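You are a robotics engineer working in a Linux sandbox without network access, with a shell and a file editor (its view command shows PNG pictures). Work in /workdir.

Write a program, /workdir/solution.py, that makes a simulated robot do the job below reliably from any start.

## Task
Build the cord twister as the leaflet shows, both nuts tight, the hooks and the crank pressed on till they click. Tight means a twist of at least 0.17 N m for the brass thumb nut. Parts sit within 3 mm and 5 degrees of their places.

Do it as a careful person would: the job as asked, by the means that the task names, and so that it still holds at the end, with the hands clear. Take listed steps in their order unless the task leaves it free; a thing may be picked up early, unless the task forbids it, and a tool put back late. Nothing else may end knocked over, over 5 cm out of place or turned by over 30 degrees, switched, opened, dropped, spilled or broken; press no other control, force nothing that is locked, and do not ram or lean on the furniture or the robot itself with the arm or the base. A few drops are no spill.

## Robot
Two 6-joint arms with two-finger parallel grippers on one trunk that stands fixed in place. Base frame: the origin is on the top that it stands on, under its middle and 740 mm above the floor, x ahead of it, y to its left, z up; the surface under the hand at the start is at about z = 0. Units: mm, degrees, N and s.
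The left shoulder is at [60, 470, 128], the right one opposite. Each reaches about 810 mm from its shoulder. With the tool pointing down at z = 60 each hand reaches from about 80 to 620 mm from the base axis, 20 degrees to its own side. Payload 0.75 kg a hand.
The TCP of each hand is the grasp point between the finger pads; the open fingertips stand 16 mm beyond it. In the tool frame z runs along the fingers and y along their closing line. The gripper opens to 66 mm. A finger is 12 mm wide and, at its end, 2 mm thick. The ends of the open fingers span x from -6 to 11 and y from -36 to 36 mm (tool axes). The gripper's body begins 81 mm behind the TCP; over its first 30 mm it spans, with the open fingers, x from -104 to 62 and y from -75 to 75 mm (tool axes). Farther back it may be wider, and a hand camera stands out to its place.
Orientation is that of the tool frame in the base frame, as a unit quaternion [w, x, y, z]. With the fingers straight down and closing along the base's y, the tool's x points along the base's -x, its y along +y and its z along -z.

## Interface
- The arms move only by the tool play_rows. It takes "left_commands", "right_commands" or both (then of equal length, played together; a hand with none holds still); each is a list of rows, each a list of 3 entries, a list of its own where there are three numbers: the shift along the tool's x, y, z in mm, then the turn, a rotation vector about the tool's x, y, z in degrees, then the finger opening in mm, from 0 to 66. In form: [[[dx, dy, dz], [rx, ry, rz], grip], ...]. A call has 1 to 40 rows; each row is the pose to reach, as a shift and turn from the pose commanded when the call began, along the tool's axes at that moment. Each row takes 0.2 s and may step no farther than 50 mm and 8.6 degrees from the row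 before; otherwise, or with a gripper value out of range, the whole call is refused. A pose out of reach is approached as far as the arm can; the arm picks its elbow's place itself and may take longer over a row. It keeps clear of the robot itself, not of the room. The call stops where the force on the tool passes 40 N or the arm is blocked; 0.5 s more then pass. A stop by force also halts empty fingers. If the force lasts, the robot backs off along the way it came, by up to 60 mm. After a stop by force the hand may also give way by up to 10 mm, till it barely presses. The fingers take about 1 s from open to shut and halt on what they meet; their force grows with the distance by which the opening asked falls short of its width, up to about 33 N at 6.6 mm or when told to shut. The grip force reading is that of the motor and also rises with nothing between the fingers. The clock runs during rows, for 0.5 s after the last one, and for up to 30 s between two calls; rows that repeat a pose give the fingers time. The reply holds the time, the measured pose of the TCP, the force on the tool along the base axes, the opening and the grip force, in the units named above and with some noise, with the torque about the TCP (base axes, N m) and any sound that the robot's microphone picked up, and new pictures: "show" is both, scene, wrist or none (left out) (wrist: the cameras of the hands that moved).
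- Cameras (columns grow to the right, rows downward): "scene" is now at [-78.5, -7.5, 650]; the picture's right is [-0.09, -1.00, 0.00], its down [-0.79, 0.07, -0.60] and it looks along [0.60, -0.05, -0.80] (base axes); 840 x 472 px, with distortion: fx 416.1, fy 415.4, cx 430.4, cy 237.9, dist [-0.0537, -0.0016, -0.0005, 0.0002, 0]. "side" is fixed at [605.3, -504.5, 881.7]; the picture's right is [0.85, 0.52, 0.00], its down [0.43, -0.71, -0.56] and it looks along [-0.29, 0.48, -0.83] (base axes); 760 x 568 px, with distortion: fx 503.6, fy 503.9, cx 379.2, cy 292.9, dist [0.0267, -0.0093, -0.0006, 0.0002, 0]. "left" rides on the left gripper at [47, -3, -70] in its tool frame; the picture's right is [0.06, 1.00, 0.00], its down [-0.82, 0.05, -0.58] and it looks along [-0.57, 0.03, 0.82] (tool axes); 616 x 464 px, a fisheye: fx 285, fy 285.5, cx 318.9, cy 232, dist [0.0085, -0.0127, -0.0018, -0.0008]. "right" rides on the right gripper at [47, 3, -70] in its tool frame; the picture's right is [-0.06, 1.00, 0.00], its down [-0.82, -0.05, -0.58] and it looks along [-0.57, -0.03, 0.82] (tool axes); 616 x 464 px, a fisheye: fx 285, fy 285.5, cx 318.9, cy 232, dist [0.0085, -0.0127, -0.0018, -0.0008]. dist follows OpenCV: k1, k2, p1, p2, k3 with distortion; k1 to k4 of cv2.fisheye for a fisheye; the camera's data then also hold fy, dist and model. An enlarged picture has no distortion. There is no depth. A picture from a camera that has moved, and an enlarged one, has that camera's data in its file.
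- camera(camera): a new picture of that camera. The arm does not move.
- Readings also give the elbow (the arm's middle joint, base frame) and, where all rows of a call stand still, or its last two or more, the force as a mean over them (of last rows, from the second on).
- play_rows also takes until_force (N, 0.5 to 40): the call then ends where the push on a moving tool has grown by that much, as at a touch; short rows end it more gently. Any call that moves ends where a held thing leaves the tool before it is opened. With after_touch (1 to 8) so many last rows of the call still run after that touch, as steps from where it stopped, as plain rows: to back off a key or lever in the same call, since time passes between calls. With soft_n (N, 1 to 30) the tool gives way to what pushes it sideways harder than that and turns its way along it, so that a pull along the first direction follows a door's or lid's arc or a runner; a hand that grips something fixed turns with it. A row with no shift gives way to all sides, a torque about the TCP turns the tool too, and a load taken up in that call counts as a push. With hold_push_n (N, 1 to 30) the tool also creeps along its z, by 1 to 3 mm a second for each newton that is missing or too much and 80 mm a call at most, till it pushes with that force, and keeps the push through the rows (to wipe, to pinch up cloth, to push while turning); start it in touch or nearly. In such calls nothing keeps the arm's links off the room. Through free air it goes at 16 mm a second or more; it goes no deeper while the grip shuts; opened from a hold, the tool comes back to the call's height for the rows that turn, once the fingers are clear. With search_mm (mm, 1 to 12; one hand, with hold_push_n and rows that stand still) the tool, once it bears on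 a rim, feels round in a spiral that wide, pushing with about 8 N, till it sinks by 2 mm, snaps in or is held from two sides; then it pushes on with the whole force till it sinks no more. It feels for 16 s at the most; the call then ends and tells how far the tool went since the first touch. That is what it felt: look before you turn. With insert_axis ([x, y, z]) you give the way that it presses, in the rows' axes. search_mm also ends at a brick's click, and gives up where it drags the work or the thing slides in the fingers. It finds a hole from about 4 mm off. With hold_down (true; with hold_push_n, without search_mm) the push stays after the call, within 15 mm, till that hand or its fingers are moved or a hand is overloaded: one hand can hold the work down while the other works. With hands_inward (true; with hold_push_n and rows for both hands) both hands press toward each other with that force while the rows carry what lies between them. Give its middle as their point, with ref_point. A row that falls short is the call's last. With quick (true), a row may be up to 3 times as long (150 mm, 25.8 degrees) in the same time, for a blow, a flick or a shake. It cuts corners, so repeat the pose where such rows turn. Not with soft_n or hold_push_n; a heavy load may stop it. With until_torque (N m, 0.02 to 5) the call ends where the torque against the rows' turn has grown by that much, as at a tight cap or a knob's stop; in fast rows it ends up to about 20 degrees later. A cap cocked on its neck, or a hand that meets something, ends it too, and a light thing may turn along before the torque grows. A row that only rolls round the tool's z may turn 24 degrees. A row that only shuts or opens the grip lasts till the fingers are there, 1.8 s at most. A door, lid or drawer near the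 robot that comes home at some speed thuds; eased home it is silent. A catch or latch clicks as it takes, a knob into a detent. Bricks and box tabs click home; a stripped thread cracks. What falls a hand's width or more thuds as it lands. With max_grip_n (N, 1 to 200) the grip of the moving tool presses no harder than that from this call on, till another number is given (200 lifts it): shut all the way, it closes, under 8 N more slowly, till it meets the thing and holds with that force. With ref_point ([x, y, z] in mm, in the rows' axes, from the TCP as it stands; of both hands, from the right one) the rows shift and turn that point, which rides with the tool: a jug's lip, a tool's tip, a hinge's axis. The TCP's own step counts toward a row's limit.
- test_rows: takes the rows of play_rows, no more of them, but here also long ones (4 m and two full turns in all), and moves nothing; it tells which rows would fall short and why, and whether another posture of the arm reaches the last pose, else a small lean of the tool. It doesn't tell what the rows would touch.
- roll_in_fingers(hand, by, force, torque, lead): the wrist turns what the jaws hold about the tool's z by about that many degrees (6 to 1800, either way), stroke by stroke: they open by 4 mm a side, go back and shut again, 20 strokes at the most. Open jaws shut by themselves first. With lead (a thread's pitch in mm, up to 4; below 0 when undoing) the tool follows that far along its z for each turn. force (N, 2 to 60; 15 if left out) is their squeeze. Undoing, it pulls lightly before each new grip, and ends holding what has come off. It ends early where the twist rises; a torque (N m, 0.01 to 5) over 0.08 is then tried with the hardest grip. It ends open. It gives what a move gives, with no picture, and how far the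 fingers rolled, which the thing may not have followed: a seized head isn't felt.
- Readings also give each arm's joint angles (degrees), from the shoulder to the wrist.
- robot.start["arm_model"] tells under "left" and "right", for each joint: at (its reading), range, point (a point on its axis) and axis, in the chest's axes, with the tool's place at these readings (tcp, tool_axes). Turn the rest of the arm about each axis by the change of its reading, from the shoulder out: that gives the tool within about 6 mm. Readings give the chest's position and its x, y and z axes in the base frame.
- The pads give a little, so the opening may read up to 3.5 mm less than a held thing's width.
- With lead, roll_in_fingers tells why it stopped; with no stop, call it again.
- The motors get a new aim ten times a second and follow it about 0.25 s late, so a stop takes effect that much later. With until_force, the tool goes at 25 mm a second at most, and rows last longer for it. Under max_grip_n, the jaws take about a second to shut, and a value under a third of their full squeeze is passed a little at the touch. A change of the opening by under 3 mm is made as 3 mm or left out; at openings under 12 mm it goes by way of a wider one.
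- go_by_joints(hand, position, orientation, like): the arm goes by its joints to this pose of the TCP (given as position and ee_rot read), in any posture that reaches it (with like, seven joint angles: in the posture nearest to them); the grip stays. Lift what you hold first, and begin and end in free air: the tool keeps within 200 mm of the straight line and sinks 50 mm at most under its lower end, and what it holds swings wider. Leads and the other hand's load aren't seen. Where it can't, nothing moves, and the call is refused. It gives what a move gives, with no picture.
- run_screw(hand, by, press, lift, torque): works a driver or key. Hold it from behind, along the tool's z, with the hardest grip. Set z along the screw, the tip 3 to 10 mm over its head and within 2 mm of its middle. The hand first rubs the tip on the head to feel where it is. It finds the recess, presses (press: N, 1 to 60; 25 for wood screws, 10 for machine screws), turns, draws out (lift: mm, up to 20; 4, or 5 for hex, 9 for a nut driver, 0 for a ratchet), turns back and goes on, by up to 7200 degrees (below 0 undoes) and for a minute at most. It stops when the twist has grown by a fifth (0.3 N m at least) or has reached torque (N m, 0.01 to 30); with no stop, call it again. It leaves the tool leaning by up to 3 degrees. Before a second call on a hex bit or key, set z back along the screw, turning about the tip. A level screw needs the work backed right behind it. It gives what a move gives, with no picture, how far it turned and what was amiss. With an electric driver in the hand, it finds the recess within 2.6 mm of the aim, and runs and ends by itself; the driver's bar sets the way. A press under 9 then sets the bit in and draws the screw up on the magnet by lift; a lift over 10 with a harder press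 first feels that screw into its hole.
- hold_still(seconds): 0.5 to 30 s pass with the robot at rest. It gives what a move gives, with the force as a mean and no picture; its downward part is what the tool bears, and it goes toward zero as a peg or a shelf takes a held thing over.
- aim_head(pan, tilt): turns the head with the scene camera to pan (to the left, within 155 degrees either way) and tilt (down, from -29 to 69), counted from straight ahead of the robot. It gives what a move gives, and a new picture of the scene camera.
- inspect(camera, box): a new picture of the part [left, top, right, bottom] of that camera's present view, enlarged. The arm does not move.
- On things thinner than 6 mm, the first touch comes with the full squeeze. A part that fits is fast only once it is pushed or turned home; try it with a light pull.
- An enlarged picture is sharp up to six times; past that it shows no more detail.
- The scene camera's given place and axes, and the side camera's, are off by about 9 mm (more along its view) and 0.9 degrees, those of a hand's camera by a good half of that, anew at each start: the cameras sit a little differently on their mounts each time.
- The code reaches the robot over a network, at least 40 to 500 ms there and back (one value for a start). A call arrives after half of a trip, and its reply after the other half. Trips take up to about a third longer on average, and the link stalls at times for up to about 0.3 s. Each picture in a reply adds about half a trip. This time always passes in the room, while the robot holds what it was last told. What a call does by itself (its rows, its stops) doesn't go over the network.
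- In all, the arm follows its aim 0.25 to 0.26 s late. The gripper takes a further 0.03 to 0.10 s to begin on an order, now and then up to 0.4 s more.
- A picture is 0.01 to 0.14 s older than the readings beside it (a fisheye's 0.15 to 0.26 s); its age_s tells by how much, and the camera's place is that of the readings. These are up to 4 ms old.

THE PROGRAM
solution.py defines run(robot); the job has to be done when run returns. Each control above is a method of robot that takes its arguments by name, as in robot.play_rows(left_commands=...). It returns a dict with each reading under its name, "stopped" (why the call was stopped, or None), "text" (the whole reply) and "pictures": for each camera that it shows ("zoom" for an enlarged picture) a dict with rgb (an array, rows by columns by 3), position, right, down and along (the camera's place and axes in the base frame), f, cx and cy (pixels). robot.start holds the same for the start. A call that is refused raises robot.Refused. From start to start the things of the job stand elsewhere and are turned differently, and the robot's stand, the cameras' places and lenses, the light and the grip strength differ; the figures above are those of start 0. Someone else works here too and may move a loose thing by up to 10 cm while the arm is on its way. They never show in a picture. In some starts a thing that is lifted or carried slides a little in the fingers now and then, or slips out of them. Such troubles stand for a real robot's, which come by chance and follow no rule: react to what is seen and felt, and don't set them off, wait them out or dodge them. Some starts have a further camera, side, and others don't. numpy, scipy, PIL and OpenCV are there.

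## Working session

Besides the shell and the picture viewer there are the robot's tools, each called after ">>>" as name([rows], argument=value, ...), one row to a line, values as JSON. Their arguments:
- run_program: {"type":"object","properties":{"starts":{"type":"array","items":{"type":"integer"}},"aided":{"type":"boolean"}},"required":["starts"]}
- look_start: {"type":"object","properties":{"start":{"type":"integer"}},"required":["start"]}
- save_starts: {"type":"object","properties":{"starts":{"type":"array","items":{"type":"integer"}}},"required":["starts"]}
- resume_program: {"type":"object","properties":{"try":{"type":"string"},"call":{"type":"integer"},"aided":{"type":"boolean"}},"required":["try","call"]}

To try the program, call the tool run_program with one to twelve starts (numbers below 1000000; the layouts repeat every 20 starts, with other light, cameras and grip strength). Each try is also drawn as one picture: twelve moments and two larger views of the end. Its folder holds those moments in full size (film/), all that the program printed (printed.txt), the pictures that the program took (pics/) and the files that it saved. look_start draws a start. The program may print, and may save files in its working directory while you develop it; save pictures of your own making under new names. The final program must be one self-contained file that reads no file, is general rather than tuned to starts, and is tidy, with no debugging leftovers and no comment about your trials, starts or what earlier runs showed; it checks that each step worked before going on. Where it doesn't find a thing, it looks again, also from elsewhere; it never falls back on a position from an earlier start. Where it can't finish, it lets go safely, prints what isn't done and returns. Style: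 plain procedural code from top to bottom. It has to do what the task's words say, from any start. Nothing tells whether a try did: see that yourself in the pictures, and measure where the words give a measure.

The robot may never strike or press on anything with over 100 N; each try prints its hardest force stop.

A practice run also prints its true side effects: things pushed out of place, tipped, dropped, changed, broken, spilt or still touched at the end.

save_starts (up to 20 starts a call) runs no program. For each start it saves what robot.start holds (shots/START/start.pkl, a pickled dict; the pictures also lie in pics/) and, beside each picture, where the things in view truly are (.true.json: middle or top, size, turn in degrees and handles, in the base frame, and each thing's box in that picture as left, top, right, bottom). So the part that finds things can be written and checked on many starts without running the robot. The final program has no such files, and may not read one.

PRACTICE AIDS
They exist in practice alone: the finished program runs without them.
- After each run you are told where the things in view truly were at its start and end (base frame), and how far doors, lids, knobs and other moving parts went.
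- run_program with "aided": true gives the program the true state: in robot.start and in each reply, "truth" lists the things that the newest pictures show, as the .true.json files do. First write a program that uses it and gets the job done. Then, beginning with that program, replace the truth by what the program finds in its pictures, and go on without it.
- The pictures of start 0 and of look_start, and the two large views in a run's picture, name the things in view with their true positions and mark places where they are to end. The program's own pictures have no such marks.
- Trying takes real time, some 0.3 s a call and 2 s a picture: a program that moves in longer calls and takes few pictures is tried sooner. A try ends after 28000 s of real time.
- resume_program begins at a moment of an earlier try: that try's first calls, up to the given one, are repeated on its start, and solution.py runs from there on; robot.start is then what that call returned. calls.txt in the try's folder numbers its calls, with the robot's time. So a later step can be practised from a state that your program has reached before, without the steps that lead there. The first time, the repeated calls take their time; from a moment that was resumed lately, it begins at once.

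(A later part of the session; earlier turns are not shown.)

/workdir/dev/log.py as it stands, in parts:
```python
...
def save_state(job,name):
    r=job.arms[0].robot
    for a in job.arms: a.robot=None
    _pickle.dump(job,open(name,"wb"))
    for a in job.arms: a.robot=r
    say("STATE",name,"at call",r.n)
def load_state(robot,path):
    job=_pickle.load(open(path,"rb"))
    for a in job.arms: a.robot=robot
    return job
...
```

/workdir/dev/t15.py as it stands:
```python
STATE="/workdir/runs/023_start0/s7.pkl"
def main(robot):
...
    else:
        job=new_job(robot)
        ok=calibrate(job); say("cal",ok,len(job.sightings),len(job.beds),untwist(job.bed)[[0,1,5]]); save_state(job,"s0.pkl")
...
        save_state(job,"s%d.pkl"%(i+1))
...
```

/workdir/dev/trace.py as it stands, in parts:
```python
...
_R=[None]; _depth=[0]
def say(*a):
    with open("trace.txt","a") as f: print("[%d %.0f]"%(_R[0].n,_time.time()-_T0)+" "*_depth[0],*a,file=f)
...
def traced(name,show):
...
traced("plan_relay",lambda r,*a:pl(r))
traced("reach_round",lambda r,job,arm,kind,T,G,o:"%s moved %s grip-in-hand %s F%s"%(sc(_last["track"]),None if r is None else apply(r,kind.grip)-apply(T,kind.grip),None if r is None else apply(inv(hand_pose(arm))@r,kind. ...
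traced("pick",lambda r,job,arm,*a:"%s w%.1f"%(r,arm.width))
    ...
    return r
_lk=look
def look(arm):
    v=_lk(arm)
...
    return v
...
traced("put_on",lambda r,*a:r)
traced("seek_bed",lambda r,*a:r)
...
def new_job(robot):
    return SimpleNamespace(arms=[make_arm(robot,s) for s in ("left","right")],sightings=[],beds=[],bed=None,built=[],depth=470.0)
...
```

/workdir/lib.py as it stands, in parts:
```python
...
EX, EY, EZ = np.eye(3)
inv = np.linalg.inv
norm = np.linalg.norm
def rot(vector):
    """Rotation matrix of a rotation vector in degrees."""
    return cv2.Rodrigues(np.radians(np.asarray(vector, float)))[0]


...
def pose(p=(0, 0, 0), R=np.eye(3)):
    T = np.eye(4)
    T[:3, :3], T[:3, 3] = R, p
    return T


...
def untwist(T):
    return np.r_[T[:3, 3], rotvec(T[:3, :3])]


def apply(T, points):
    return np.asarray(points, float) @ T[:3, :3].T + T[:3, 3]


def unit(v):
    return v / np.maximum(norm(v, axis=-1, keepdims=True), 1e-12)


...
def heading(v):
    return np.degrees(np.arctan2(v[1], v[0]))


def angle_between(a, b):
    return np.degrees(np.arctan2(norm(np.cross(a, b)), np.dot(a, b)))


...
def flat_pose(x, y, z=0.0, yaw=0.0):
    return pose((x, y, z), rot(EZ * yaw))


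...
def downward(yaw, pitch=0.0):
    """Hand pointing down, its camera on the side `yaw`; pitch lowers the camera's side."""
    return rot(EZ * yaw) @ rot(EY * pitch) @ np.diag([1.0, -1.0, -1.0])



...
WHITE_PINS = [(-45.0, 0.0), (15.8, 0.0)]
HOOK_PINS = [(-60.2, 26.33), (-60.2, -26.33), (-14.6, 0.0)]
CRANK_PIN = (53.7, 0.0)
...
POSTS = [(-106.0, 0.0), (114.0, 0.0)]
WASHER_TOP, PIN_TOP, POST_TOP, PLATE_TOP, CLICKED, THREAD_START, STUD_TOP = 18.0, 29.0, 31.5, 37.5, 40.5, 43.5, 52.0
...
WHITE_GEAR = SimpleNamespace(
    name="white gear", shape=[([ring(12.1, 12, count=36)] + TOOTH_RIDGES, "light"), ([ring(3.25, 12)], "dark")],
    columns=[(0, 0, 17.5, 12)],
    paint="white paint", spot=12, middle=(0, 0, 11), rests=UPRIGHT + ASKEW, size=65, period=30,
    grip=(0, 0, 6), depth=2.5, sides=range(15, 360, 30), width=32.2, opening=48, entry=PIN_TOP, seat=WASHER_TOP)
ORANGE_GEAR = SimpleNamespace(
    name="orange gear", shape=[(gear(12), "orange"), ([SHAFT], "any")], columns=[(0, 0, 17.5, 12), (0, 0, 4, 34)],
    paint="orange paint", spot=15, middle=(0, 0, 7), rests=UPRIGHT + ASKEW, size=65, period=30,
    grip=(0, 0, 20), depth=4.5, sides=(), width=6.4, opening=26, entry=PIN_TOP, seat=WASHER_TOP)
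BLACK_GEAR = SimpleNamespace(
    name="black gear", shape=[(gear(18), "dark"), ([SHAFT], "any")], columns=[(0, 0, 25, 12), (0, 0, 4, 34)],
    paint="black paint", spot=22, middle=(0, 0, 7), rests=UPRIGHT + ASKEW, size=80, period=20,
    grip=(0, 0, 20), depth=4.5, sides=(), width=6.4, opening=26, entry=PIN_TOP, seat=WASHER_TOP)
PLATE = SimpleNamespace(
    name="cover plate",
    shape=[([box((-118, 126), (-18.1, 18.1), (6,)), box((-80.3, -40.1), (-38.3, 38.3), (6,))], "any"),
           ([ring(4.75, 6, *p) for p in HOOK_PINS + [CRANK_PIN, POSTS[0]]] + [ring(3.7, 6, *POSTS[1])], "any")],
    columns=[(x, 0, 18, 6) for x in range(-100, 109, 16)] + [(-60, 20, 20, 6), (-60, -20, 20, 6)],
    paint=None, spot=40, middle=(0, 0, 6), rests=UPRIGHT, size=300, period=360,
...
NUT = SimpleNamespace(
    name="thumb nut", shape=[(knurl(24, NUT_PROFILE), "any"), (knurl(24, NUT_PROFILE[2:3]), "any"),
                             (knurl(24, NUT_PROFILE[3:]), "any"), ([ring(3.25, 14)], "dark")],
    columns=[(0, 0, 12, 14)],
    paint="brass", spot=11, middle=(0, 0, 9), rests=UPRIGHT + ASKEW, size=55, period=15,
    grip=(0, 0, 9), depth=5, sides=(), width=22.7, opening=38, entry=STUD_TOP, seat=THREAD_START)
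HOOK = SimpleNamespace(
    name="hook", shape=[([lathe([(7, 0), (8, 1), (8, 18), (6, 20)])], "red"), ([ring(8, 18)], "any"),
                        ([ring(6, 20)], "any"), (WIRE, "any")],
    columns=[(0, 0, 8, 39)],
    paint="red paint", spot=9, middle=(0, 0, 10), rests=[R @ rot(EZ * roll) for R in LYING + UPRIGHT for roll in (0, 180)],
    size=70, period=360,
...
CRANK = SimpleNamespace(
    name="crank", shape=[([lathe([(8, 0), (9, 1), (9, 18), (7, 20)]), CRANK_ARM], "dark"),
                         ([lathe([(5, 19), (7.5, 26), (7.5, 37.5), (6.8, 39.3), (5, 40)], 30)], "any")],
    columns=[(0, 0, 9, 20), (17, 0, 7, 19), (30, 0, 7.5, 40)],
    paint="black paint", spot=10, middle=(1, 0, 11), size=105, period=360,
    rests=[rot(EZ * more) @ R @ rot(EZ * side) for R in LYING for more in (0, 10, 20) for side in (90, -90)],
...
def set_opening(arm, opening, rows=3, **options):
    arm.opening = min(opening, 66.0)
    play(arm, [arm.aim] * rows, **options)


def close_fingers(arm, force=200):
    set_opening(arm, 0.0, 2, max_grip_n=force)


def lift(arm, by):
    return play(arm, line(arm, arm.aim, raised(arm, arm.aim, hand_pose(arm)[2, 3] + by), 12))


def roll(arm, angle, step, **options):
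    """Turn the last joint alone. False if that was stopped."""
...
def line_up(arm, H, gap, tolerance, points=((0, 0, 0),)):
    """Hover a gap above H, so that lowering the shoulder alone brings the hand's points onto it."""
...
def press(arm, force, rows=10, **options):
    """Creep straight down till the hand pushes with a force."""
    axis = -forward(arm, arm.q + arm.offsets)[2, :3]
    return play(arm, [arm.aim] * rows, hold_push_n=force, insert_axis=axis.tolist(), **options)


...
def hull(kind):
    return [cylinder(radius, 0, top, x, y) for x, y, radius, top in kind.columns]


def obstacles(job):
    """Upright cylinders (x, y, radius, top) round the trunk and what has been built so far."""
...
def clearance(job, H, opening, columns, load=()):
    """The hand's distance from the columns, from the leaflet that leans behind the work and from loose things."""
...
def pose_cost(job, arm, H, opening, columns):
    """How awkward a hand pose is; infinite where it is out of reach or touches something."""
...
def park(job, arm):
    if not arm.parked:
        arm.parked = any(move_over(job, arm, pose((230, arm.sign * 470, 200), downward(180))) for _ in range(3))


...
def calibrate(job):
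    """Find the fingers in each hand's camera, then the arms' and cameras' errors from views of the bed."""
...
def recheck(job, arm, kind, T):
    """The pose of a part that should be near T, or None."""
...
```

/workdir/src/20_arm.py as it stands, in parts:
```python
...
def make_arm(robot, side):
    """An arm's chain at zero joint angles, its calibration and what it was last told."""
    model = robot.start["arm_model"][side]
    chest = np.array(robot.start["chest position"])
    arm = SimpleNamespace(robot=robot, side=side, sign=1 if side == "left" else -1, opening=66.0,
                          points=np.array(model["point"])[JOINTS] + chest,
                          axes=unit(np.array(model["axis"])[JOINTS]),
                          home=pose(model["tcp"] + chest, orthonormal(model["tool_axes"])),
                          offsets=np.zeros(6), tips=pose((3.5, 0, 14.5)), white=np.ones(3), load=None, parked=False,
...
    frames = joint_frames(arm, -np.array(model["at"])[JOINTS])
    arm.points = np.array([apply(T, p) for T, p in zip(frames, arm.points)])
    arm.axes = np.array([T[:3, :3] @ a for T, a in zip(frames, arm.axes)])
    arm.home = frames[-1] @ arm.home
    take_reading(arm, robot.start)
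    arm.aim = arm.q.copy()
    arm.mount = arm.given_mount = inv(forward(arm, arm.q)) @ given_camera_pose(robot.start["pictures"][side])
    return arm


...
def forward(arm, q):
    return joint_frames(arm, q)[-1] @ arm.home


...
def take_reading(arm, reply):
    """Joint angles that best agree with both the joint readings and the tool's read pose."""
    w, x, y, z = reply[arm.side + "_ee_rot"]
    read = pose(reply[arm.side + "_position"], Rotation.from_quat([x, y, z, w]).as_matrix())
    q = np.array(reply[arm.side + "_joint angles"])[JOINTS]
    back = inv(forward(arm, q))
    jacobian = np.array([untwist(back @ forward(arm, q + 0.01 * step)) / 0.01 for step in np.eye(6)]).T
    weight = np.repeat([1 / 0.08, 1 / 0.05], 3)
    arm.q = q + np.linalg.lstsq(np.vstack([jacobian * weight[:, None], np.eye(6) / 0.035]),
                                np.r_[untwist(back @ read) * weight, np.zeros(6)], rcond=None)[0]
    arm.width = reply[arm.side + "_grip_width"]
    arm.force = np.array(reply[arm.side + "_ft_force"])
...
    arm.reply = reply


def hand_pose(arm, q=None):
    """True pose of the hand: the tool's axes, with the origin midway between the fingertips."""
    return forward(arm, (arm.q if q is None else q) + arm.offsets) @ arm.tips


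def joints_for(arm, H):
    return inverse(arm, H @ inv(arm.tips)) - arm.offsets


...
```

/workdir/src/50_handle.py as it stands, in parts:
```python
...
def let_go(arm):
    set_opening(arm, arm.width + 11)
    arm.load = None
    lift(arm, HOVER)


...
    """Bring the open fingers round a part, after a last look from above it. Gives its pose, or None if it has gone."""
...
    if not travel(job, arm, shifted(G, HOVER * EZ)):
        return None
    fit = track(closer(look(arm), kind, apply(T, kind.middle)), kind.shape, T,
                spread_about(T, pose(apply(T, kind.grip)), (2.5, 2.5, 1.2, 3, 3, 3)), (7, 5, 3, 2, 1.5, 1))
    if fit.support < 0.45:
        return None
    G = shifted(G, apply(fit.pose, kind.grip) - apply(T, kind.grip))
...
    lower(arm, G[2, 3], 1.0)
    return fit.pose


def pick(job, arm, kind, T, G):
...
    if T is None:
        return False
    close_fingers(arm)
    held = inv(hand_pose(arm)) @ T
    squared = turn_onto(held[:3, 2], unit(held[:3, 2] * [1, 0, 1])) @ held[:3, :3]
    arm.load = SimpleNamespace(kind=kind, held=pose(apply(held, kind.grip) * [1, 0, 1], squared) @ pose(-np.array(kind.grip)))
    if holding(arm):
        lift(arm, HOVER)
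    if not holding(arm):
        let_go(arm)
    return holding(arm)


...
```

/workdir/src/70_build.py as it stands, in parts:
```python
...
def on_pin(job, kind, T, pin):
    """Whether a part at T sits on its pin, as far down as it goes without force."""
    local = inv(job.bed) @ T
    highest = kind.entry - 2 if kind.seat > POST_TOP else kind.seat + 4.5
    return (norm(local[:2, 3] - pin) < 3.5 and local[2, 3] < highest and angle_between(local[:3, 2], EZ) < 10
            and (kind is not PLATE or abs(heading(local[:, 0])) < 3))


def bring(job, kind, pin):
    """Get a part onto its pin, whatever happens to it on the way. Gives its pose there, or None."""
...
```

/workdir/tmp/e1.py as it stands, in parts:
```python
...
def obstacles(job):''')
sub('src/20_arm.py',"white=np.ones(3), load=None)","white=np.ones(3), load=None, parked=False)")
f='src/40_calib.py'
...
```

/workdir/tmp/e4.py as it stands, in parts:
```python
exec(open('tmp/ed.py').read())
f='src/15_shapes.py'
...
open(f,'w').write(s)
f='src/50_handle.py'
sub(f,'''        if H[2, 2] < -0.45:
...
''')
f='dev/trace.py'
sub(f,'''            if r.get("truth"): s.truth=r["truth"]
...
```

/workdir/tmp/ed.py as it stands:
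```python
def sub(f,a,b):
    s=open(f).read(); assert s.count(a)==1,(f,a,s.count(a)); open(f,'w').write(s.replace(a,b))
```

```bash
cd /workdir
cat > tmp/e5.py <<'E'
exec(open('tmp/ed.py').read())
f='src/20_arm.py'
sub(f,"load=None, parked=False)","load=None, parked=False,\n                          clicked=False)")
sub(f,'''    arm.reply = reply
''','''    arm.clicked |= "snap" in reply["text"]
    arm.reply = reply
''')
f='src/50_handle.py'
sub(f,'''def reach_round(job, arm, kind, T, G):''','''def reach_round(job, arm, kind, T, G, opening):''')
sub(f,"    set_opening(arm, kind.opening, 1)","    set_opening(arm, opening, 1)")
sub(f,"    line_up(arm, G, max(top for *_, top in kind.columns) - kind.grip[2] + 14, 1.0)","    line_up(arm, G, apply(T, np.vstack(hull(kind)))[:, 2].max() - G[2, 3] + 12, 0.8)")
sub(f,"    T = reach_round(job, arm, kind, T, G)","    T = reach_round(job, arm, kind, T, G, kind.opening)")
f='dev/trace.py'
sub(f,"lambda r,job,arm,kind,T,G:","lambda r,job,arm,kind,T,G,o:")
sub(f,'''traced("put_on"''','''_lk=look
def look(arm):
    v=_lk(arm)
    if np.abs(arm.q-arm.aim).max()>1.8: say("   >> lag",arm.side,arm.q.round(),(arm.q-arm.aim).round(1))
    return v
def tnut(p):
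    ts=[t for t in _R[0].truth or [] if "nut" in t["name"]]
    return ts and (lambda t:(t["centre"],t["yaw"],t["tilt"]))(min(ts,key=lambda t:norm(np.array(t["centre"][:2])-p[:2])))
traced("roll",lambda r,arm,a,step,**o:"%s q6 %.0f z%.1f w%.1f tq %s"%(r,arm.q[5],hand_pose(arm)[2,3],arm.width,arm.reply[arm.side+"_ft_torque"][2]) if o else None)
traced("tighten",lambda r,job,T,post:"==== %s %s"%(r,tnut(T[:3,3])))
traced("press_home",lambda r,job,kind,*a:"==== %s"%r)
traced("from_the_top",lambda r,*a:r[0] and "%s lean %.0f %s"%(r[0].side,angle_between(r[1][:3,2],-EZ),joints_for(*r).round()))
traced("stroke_span",lambda r,*a:r)
traced("put_on"''')
E
./py tmp/e5.py
cat > src/60_fasten.py <<'E'


# ---------------------------------------------------------------- screwing down and pressing home

THREAD_TURN = 2160.0
TIGHT = 0.2


def from_the_top(job, point, yaws, opening):
    """The arm and the hand pose, as upright as the reach allows, that best bring the fingertips to a point."""
    columns, options = obstacles(job), []
    for arm in job.arms:
        sideways = unit(np.cross(point - arm.points[1], EZ))
        for yaw in yaws:
            for lean in (0, 4, 8, 12, 16, 22):
                H = pose(point, rot(sideways * lean) @ downward(yaw))
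                options.append((pose_cost(job, arm, H, opening, columns) + lean / 2 - joints_for(arm, H)[2] / 100, arm, H))
    cost, arm, H = min(options, key=lambda option: option[0])
    return (arm, H) if np.isfinite(cost) else (None, None)


def stroke_span(job, arm, q):
    """The widest span of the last joint in which the fingers stay level and the hand stays clear."""
    columns, spans = obstacles(job), [[]]
    for angle in range(-150, 151, 10):
        H = hand_pose(arm, np.r_[q[:5], angle])
        if abs(H[2, 1]) < 0.15 and clearance(job, H, NUT.opening, columns) > 0:
            spans[-1].append(angle)
        else:
            spans.append([])
    span = max(spans, key=len) or [q[5]]
    return span[0], span[-1]


def run_down(arm, low, high, turned):
    """Spin the nut between the fingers, stroke by stroke. Gives its turn so far, and whether it has met its seat."""
    centre = forward(arm, arm.q)[:3, 3]
    while turned < 1.5 * THREAD_TURN:
        roll(arm, low - arm.aim[5], 22)
        if np.any(np.abs(forward(arm, arm.q)[:3, 3] - centre) > (1.8, 1.8, 3)):
            break
        close_fingers(arm)
        if abs(arm.width - NUT.width) > 2:
            break
        start, fast = arm.q[5], turned + high - low < 0.9 * THREAD_TURN
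        free = roll(arm, high - arm.aim[5], 15 if fast else 5, until_torque=0.15 if fast else 0.1)
        turned += arm.q[5] - start
        set_opening(arm, NUT.opening - 4, 2)
        if not free:
            return turned, True
    return turned, False


def tighten(job, T, post):
    """Screw a nut down till it bears a twist of TIGHT on the plate."""
    turned, met = 0.0, False
    for _ in range(12):
        arm, H = from_the_top(job, np.r_[T[:2, 3], PLATE_TOP + 8], range(0, 360, 15), NUT.opening)
        if arm is None:
            return False
        q = joints_for(arm, H)
        low, high = stroke_span(job, arm, q)
        R = hand_pose(arm, np.r_[q[:5], np.clip(0, low, high - 20)])[:3, :3]
        G = pose(H[:3, 3], R) @ pose((0 if met else arm.tips[0, 3], 0, 4))
        tight = False
        if reach_round(job, arm, NUT, T, G, NUT.opening) is not None:
            if met:
                close_fingers(arm)
                tight = abs(arm.width - NUT.width) < 2 and not roll(arm, 18, 1, until_torque=TIGHT)
            else:
                turned, met = run_down(arm, low, high, turned)
            let_go(arm)
        T = recheck(job, arm, NUT, T)
        if T is None or not on_pin(job, NUT, T, post):
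            return False
        met &= T[2, 3] < PLATE_TOP + 3
        if met and tight:
            return True
    return False


def press_home(job, kind, T, pin):
    """Push on the top face of a hook or of the crank's hub, a fingertip on each side of its middle, till it clicks."""
    for _ in range(4):
        if any(arm.clicked for arm in job.arms):
            return True
        arm, H = from_the_top(job, apply(T, 24 * EZ), heading(T[:, 0]) + np.array([90, 270]), 18)
        if arm is None:
            return False
        if reach_round(job, arm, kind, T, H, 18) is not None:
            set_opening(arm, 5, 5)
            for force in (10, 16, 22, 27, 30):
                if not arm.clicked:
                    press(arm, force)
            lift(arm, 3)
            let_go(arm)
        T = recheck(job, arm, kind, T)
        if T is None or not on_pin(job, kind, T, pin):
            return False
    return any(arm.clicked for arm in job.arms)
E
rm src/65_press.py
cat >> src/70_build.py <<'E'


def install(job, kind, pin):
    """One part, from finding it to its last turn or click."""
    for _ in range(3):
        for arm in job.arms:
            arm.clicked = False
        T = bring(job, kind, pin)
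        if T is None:
            return False
        if tighten(job, T, pin) if kind is NUT else kind.seat != CLICKED or press_home(job, kind, T, pin):
            turn = heading((inv(job.bed) @ T)[:, 0]) if kind is CRANK else 0
            job.built.append((kind, flat_pose(*pin, PLATE_TOP if kind is NUT else kind.seat, turn)))
            return True
    return False


LEAFLET = [(kind, pin) for kind, pins in ((WHITE_GEAR, WHITE_PINS), (ORANGE_GEAR, HOOK_PINS), (BLACK_GEAR, [CRANK_PIN]),
                                          (PLATE, [(0, 0)]), (NUT, POSTS), (HOOK, HOOK_PINS), (CRANK, [CRANK_PIN]))
           for pin in pins]
E
cat > dev/t14.py <<'E'
STATE=None
def main(robot):
    if STATE: job=load_state(robot,STATE)
    else:
        job=new_job(robot)
        ok=calibrate(job); say("cal",ok,len(job.sightings),len(job.beds),untwist(job.bed)[[0,1,5]]); save_state(job,"s0.pkl")
    for a in job.arms: a.clicked=False
    for i,(kind,pin) in enumerate(LEAFLET):
        if i<len(job.built): continue
        if not install(job,kind,pin): print("FAILED at",i,kind.name); break
        save_state(job,"s%d.pkl"%(i+1))
    for a in job.arms: park(job,a)
E
sed -i 's/^    except Exception: print(_tb.format_exc()\[-1500:\])/    except Exception: print(_tb.format_exc()[-700:]); say(_tb.format_exc())/' dev/log.py
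sed 's#^STATE=None#STATE="/workdir/runs/023_start0/s7.pkl"#; s#    for i,(kind,pin) in enumerate(LEAFLET):#    for i,(kind,pin) in enumerate(LEAFLET[:10]):#' dev/t14.py > dev/t15.py
./build.sh dev/log.py dev/trace.py dev/t15.py
```

```text
(no output)
```

>>> resume_program(try="023_start0", call=416, aided=true)

```text
start 0: the program ran to its end; ended at 3320 s after 1408 calls; force stops 1, the hardest at 50 N; side effects: none; picture: runs/026_start0/film.png
truly, at the start (base frame, mm): cord twister bed middle [339.0, -14.0, 26.0], turned -25.0 degrees; plain white gear middle [384.0, 183.0, 12.0], turned -176.0 degrees; plain white gear middle [309.0, 225.0, 12.0], turned 8.0 degrees; orange hook gear middle [427.0, 367.0, 23.0], turned -110.0 degrees; orange hook gear middle [442.0, 144.0, 20.0], turned -16.0 degrees; orange hook gear middle [413.0, 285.0, 23.0], turned -134.0 degrees; large black gear middle [304.0, 360.0, 23.0], turned 26.0 degrees; cover plate middle [333.0, -371.0, 17.0], turned -5.0 degrees; brass thumb nut middle [410.0, -314.0, 13.0], turned 80.0 degrees; brass thumb nut middle [330.0, -268.0, 13.0], turned -156.0 degrees; red hook middle [306.0, -214.0, 14.0], turned -167.0 degrees; red hook middle [415.0, -196.0, 14.0], turned 34.0 degrees; red hook middle [381.0, -264.0, 14.0], turned 108.0 degrees; black crank middle [229.0, -248.0, 14.0], turned 91.0 degrees; parts board middle [339.0, -302.0, 10.0], turned -95.0 degrees; leaflet middle [617.0, -117.0, 133.0], turned -87.0 degrees
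truly, at the end (base frame, mm): cord twister bed middle [432.0, -207.0, 28.0], turned 64.0 degrees; plain white gear middle [439.0, -193.0, 26.0], turned -102.0 degrees; orange hook gear middle [382.0, -250.0, 38.0], turned -56.0 degrees; orange hook gear middle [429.0, -273.0, 38.0], turned 93.0 degrees; orange hook gear middle [425.0, -220.0, 37.0], turned -88.0 degrees; large black gear middle [455.0, -159.0, 36.0], turned 83.0 degrees; cover plate middle [434.0, -203.0, 36.0], turned 64.0 degrees; brass thumb nut middle [379.0, -307.0, 67.0], turned -47.0 degrees; brass thumb nut middle [385.0, -302.0, 53.0], turned 116.0 degrees; red hook middle [370.0, -358.0, 14.0], turned 150.0 degrees; red hook middle [488.0, -270.0, 8.0], turned -116.0 degrees; red hook middle [426.0, -401.0, 14.0], turned -80.0 degrees; black crank middle [280.0, -376.0, 14.0], turned 86.0 degrees; yellow t-shirt middle [362.0, 591.0, 32.0], its own corners (two of the hem, then the upper outer ends) [[441.0, 596.0, 1.0], [369.0, 587.0, 1.0], [312.0, 689.0, 1.0], [417.0, 514.0, 1.0]], the middle of its top edge [278.0, 614.0, 5.0], 20% lying open; parts board middle [382.0, -450.0, 10.0], turned -103.0 degrees; parts board middle [361.0, 279.0, 7.0], turned -91.0 degrees
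FAILED at 7 thumb nut
```

```bash
cd /workdir && grep -v " find \| lower \|STATE\| load " runs/026_start0/trace.txt | cut -c1-170 | head -90
```

```text
[7 11]   fit_part thumb nut s0.90 n249 [ 331.3 -270.1    6.6] t0 h39 | err [ 1.3 -2.   0.6] true t0 y-156.0
[7 12]  plan_move 0.2 right yaw221 pitch-0 q[ 37.  10. 120.  -1.  51.  -5.]
[16 23]   reach_round s0.89 n302 moved [-0.2 -0.   0.2] grip-in-hand [ 0.2 -0.8 -5.3] F[ 1.1 -0.1 -0.8]
[18 25]  pick True w22.3
[32 63]   press 5 [246.2  28.8  44.4] t0 h65 F[2.8 9.5 9.3] 
[32 63]  put_on True
[38 73]  fit_part thumb nut s0.89 n271 [246.7  29.2  43.6] t0 h51 | err [ 3.6 -1.8  0.6] true t0 y-129.0
[38 73] bring ==== thumb nut [-106.3    0.2   43.6] t0 h77
[38 73]  from_the_top left lean 0 [66. 30. 80. -0. 73.  6.]
[38 73]  stroke_span (-150, 150)
[51 92]  reach_round s0.86 n283 moved [0.1 0.4 0.4] grip-in-hand [ -3.7   0.1 -11.5] F[ 2.8 -4.7 -2.2]
[54 97]  roll True q6 150 z41.6 w22.5 tq 0.03
[56 100]      >> play_rows left hand out of reach, approached as far as the arm can: row 2 (row 2: joint 6 at its end (1 is at the shoulder); short by 1.0 mm and 17.0 deg
[58 104]      >> play_rows left hand out of reach, approached as far as the arm can: row 1 (row 1: joint 6 at its end (1 is at the shoulder); short by 1.0 mm and 12.0 deg
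[58 104]  roll True q6 175 z41.5 w22.8 tq -0.03
[59 105]     >> cut short left [ 66.  29.  81.   1.  72. 175.] [-0.5  0.  -0.   0.3 -0.1 25.4]
[60 106]      >> play_rows left hand out of reach, approached as far as the arm can: row 1 (row 1: joint 6 at its end (1 is at the shoulder); short by 1.0 mm and 21.0 deg
[61 107]     >> cut short left [ 66.  29.  81.   1.  72. 175.] [  0.    0.   -0.   -0.    0.2 325.4]
[67 116]  fit_part thumb nut s0.92 n271 [246.9  29.2  43.7] t0 h52 | err [ 3.8 -1.8  0.7] true t0 y-128.0
[67 116]  from_the_top left lean 0 [66. 30. 80. -0. 73.  6.]
[67 116]  stroke_span (-150, 150)
[79 130]  reach_round s0.83 n279 moved [-0.1  0.4  0.3] grip-in-hand [ -5.1  -0.3 -12.9] F[-1.   2.3 -3.1]
[82 136]  roll True q6 149 z40.4 w22.5 tq 0.05
[84 140]      >> play_rows left hand out of reach, approached as far as the arm can: row 2 (row 2: joint 6 at its end (1 is at the shoulder); short by 1.0 mm and 16.0 deg
[86 144]      >> play_rows left hand out of reach, approached as far as the arm can: row 1 (row 1: joint 6 at its end (1 is at the shoulder); short by 2.0 mm and 12.0 deg
[86 144]  roll True q6 175 z40.1 w22.8 tq -0.05
[87 147]     >> cut short left [ 66.  30.  81.   1.  72. 175.] [-0.1  0.  -0.   0.3  0.1 25.1]
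[88 148]      >> play_rows left hand out of reach, approached as far as the arm can: row 1 (row 1: joint 6 at its end (1 is at the shoulder); short by 6.0 mm and 22.0 deg
[89 153]     >> cut short left [ 66.  29.  81.   1.  71. 175.] [  0.2  -0.    0.3   0.6  -0.8 325.1]
[95 164]  fit_part thumb nut s0.91 n273 [246.9  29.2  43.3] t0 h51 | err [ 3.8 -1.8  0.3] true t0 y-128.0
[95 165]  from_the_top left lean 0 [66. 30. 80. -0. 73.  6.]
[95 165]  stroke_span (-150, 150)
[106 178]  reach_round s0.81 n273 moved [-0.   0.3  0.8] grip-in-hand [ -3.5  -0.7 -10. ] F[-1.6  2.7 -3.7]
[109 183]  roll True q6 147 z43.4 w22.8 tq 0.07
[111 186]      >> play_rows left hand out of reach, approached as far as the arm can: row 2 (row 2: joint 6 at its end (1 is at the shoulder); short by 1.0 mm and 14.0 de
[113 190]      >> play_rows left hand out of reach, approached as far as the arm can: row 1 (row 1: joint 6 at its end (1 is at the shoulder); short by 1.0 mm and 12.0 de
[113 190]  roll True q6 175 z43.8 w22.8 tq -0.03
[114 193]     >> cut short left [ 66.  29.  81.   1.  71. 175.] [ 0.  -0.   0.   0.  -0.1 25.4]
[115 194]      >> play_rows left hand out of reach, approached as far as the arm can: row 1 (row 1: joint 6 at its end (1 is at the shoulder); short by 6.0 mm and 22.0 de
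[117 198]      >> play_rows left hand out of reach, approached as far as the arm can: row 1 (row 1: joint 6 at its end (1 is at the shoulder); short by 1.0 mm and 12.0 de
[117 198]  roll True q6 175 z43.8 w22.8 tq -0.03
[118 201]     >> cut short left [ 66.  29.  81.   1.  71. 175.] [-0.1 -0.   0.   0.2 -0.  25.4]
[119 202]      >> play_rows left hand out of reach, approached as far as the arm can: row 1 (row 1: joint 6 at its end (1 is at the shoulder); short by 1.0 mm and 22.0 de
[120 203]     >> cut short left [ 66.  29.  81.   2.  71. 175.] [  0.    0.    0.    0.2  -0.1 325.4]
[126 213]  fit_part thumb nut s0.90 n274 [246.8  28.9  43.4] t0 h52 | err [ 3.8 -1.1  0.4] true t0 y-128.0
[126 213]  from_the_top left lean 0 [66. 30. 79. -0. 73.  6.]
[126 213]  stroke_span (-150, 150)
[135 224]  reach_round s0.83 n278 moved [0.2 0.2 0.8] grip-in-hand [ -3.    0.1 -10.3] F[ 0.9 -1.7 -1.9]
[138 230]  roll True q6 149 z42.6 w22.8 tq 0.03
[140 234]      >> play_rows left hand out of reach, approached as far as the arm can: row 2 (row 2: joint 6 at its end (1 is at the shoulder); short by 1.0 mm and 16.0 de
[142 238]      >> play_rows left hand out of reach, approached as far as the arm can: row 1 (row 1: joint 6 at its end (1 is at the shoulder); short by 1.0 mm and 12.0 de
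[142 238]  roll True q6 175 z42.5 w22.8 tq 0.0
[143 239]     >> cut short left [ 66.  29.  81.   1.  72. 175.] [-0.1 -0.   0.   0.2  0.  25.3]
[144 240]      >> play_rows left hand out of reach, approached as far as the arm can: row 1 (row 1: joint 6 at its end (1 is at the shoulder); short by 1.0 mm and 21.0 de
[145 241]     >> cut short left [ 66.  29.  81.   1.  72. 175.] [ -0.3   0.   -0.    0.2   0.  325.3]
[151 251]  fit_part thumb nut s0.94 n275 [247.1  29.6  43.6] t0 h55 | err [ 4.  -1.4  0.6] true t0 y-125.0
[151 251]  from_the_top left lean 0 [66. 30. 80. -0. 73.  6.]
[151 251]  stroke_span (-150, 150)
[161 263]  reach_round s0.82 n276 moved [0.1 0.2 0.4] grip-in-hand [-3.   0.4 -9.6] F[-0.3  1.9 -3.3]
[164 269]  roll True q6 149 z43.9 w22.8 tq 0.02
[166 272]      >> play_rows left hand out of reach, approached as far as the arm can: row 2 (row 2: joint 6 at its end (1 is at the shoulder); short by 1.0 mm and 16.0 de
[168 277]      >> play_rows left hand out of reach, approached as far as the arm can: row 1 (row 1: joint 6 at its end (1 is at the shoulder); short by 2.0 mm and 12.0 de
[168 277]  roll True q6 175 z43.7 w22.5 tq -0.03
[169 279]     >> cut short left [ 66.  29.  81.   1.  72. 175.] [-0.4 -0.   0.   0.5  0.  25.3]
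[170 279]      >> play_rows left hand out of reach, approached as far as the arm can: row 1 (row 1: joint 6 at its end (1 is at the shoulder); short by 1.0 mm and 21.0 de
[171 280]     >> cut short left [ 66.  29.  81.   1.  71. 175.] [ -0.2   0.   -0.   -0.   -0.  325.3]
[177 289]  fit_part thumb nut s0.94 n282 [247.   29.5  43.3] t0 h58 | err [ 3.9 -1.5  0.3] true t0 y-122.0
[177 290]  from_the_top left lean 0 [66. 30. 80. -0. 73.  6.]
[177 290]  stroke_span (-150, 150)
[188 303]  reach_round s0.82 n276 moved [-0.1  0.1  0.7] grip-in-hand [ -4.5  -0.  -13.2] F[ 2.3 -4.4 -2. ]
[191 308]  roll True q6 150 z39.6 w22.5 tq 0.01
[193 311]      >> play_rows left hand out of reach, approached as far as the arm can: row 2 (row 2: joint 6 at its end (1 is at the shoulder); short by 2.0 mm and 17.0 de
[195 315]      >> play_rows left hand out of reach, approached as far as the arm can: row 1 (row 1: joint 6 at its end (1 is at the shoulder); short by 1.0 mm and 12.0 de
[195 315]  roll True q6 175 z39.3 w22.5 tq -0.03
[196 317]     >> cut short left [ 66.  30.  81.   1.  73. 175.] [-0.4  0.  -0.   0.4  0.3 25.3]
[197 317]      >> play_rows left hand out of reach, approached as far as the arm can: row 1 (row 1: joint 6 at its end (1 is at the shoulder); short by 1.0 mm and 21.0 de
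[198 318]     >> cut short left [ 66.  30.  81.   1.  73. 175.] [ -0.1  -0.    0.    0.   -0.2 325.3]
[204 328]  fit_part thumb nut s0.94 n281 [246.9  29.7  43.5] t0 h57 | err [ 3.8 -1.3  0.5] true t0 y-123.0
[204 328]  from_the_top left lean 0 [66. 30. 80. -0. 73.  6.]
[204 328]  stroke_span (-150, 150)
[215 341]  reach_round s0.82 n273 moved [-0.2  0.3  0.6] grip-in-hand [ -3.9  -0.8 -11.1] F[ 2.3 -6.3 -2.8]
[218 347]  roll True q6 149 z41.9 w22.8 tq -0.02
[220 351]      >> play_rows left hand out of reach, approached as far as the arm can: row 2 (row 2: joint 6 at its end (1 is at the shoulder); short by 1.0 mm and 16.0 de
[222 355]      >> play_rows left hand out of reach, approached as far as the arm can: row 1 (row 1: joint 6 at its end (1 is at the shoulder); short by 1.0 mm and 12.0 de
[222 355]  roll True q6 175 z42.0 w22.5 tq 0.02
[223 359]     >> cut short left [ 66.  29.  81.   1.  72. 175.] [-0.2  0.  -0.   0.5  0.2 25.1]
[224 360]      >> play_rows left hand out of reach, approached as far as the arm can: row 1 (row 1: joint 6 at its end (1 is at the shoulder); short by 6.0 mm and 22.0 de
[226 364]      >> play_rows left hand out of reach, approached as far as the arm can: row 1 (row 1: joint 6 at its end (1 is at the shoulder); short by 1.0 mm and 12.0 de
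[226 364]  roll True q6 175 z39.1 w21.9 tq -0.06
[227 369]     >> cut short left [ 66.  29.  82.   2.  71. 175.] [-0.1 -0.   0.   0.2  0.  25.4]
```

```bash
cd /workdir && ls src dev tmp runs && wc -l src/*.py
```

```text
dev:
log.py
t1.py
t10.py
t11.py
t12.py
t13.py
t14.py
t15.py
t2.py
t3.py
t4.py
t5.py
t6.py
t7.py
t8.py
t9.py
trace.py

runs:
002_start0
003_start0
004_start0
005_start0
006_start0
006_start1
007_start1
008_start0
008_start8
009_start0
009_start3
010_start0
010_start13
011_start0
012_start0
013_start0
013_start25
014_start0
015_start0
016_start0
017_start0
018_start0
019_start0
020_start1
020_start12
021_start0
021_start10
021_start2
021_start3
021_start4
021_start5
021_start6
021_start7
021_start8
021_start9
022_start11
022_start12
022_start13
022_start14
022_start15
022_start16
022_start17
022_start18
022_start19
023_start0
023_start3
024_start0
025_start0
026_start0

src:
00_head.py
10_geom.py
15_shapes.py
20_arm.py
25_moves.py
27_room.py
30_cam.py
35_track.py
37_maps.py
40_calib.py
45_find.py
50_handle.py
60_fasten.py
70_build.py

tmp:
a.png
a.py
an.py
b.png
b.py
bedba.py
bedba2.py
c.py
cal.py
crankf.py
data.py
e1.py
e2.py
e3.py
e4.py
e5.py
ed.py
feas.py
fing.pkl
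fing.py
fing2.py
fitall.py
grip.py
hookf.py
leaf.py
m0.png
m12.png
m18.png
m6.png
nutf.py
nutm.py
nutviews.pkl
ortho.py
reach.py
run.py
stiff.py
t_cal.py
t_geo.py
t_parts.py
truth20.pkl
views.pkl
views.py
views2.pkl
    7 src/00_head.py
   82 src/10_geom.py
  124 src/15_shapes.py
  158 src/20_arm.py
   85 src/25_moves.py
   91 src/27_room.py
   36 src/30_cam.py
  183 src/35_track.py
   82 src/37_maps.py
  135 src/40_calib.py
  111 src/45_find.py
  184 src/50_handle.py
  100 src/60_fasten.py
   70 src/70_build.py
 1448 total
```

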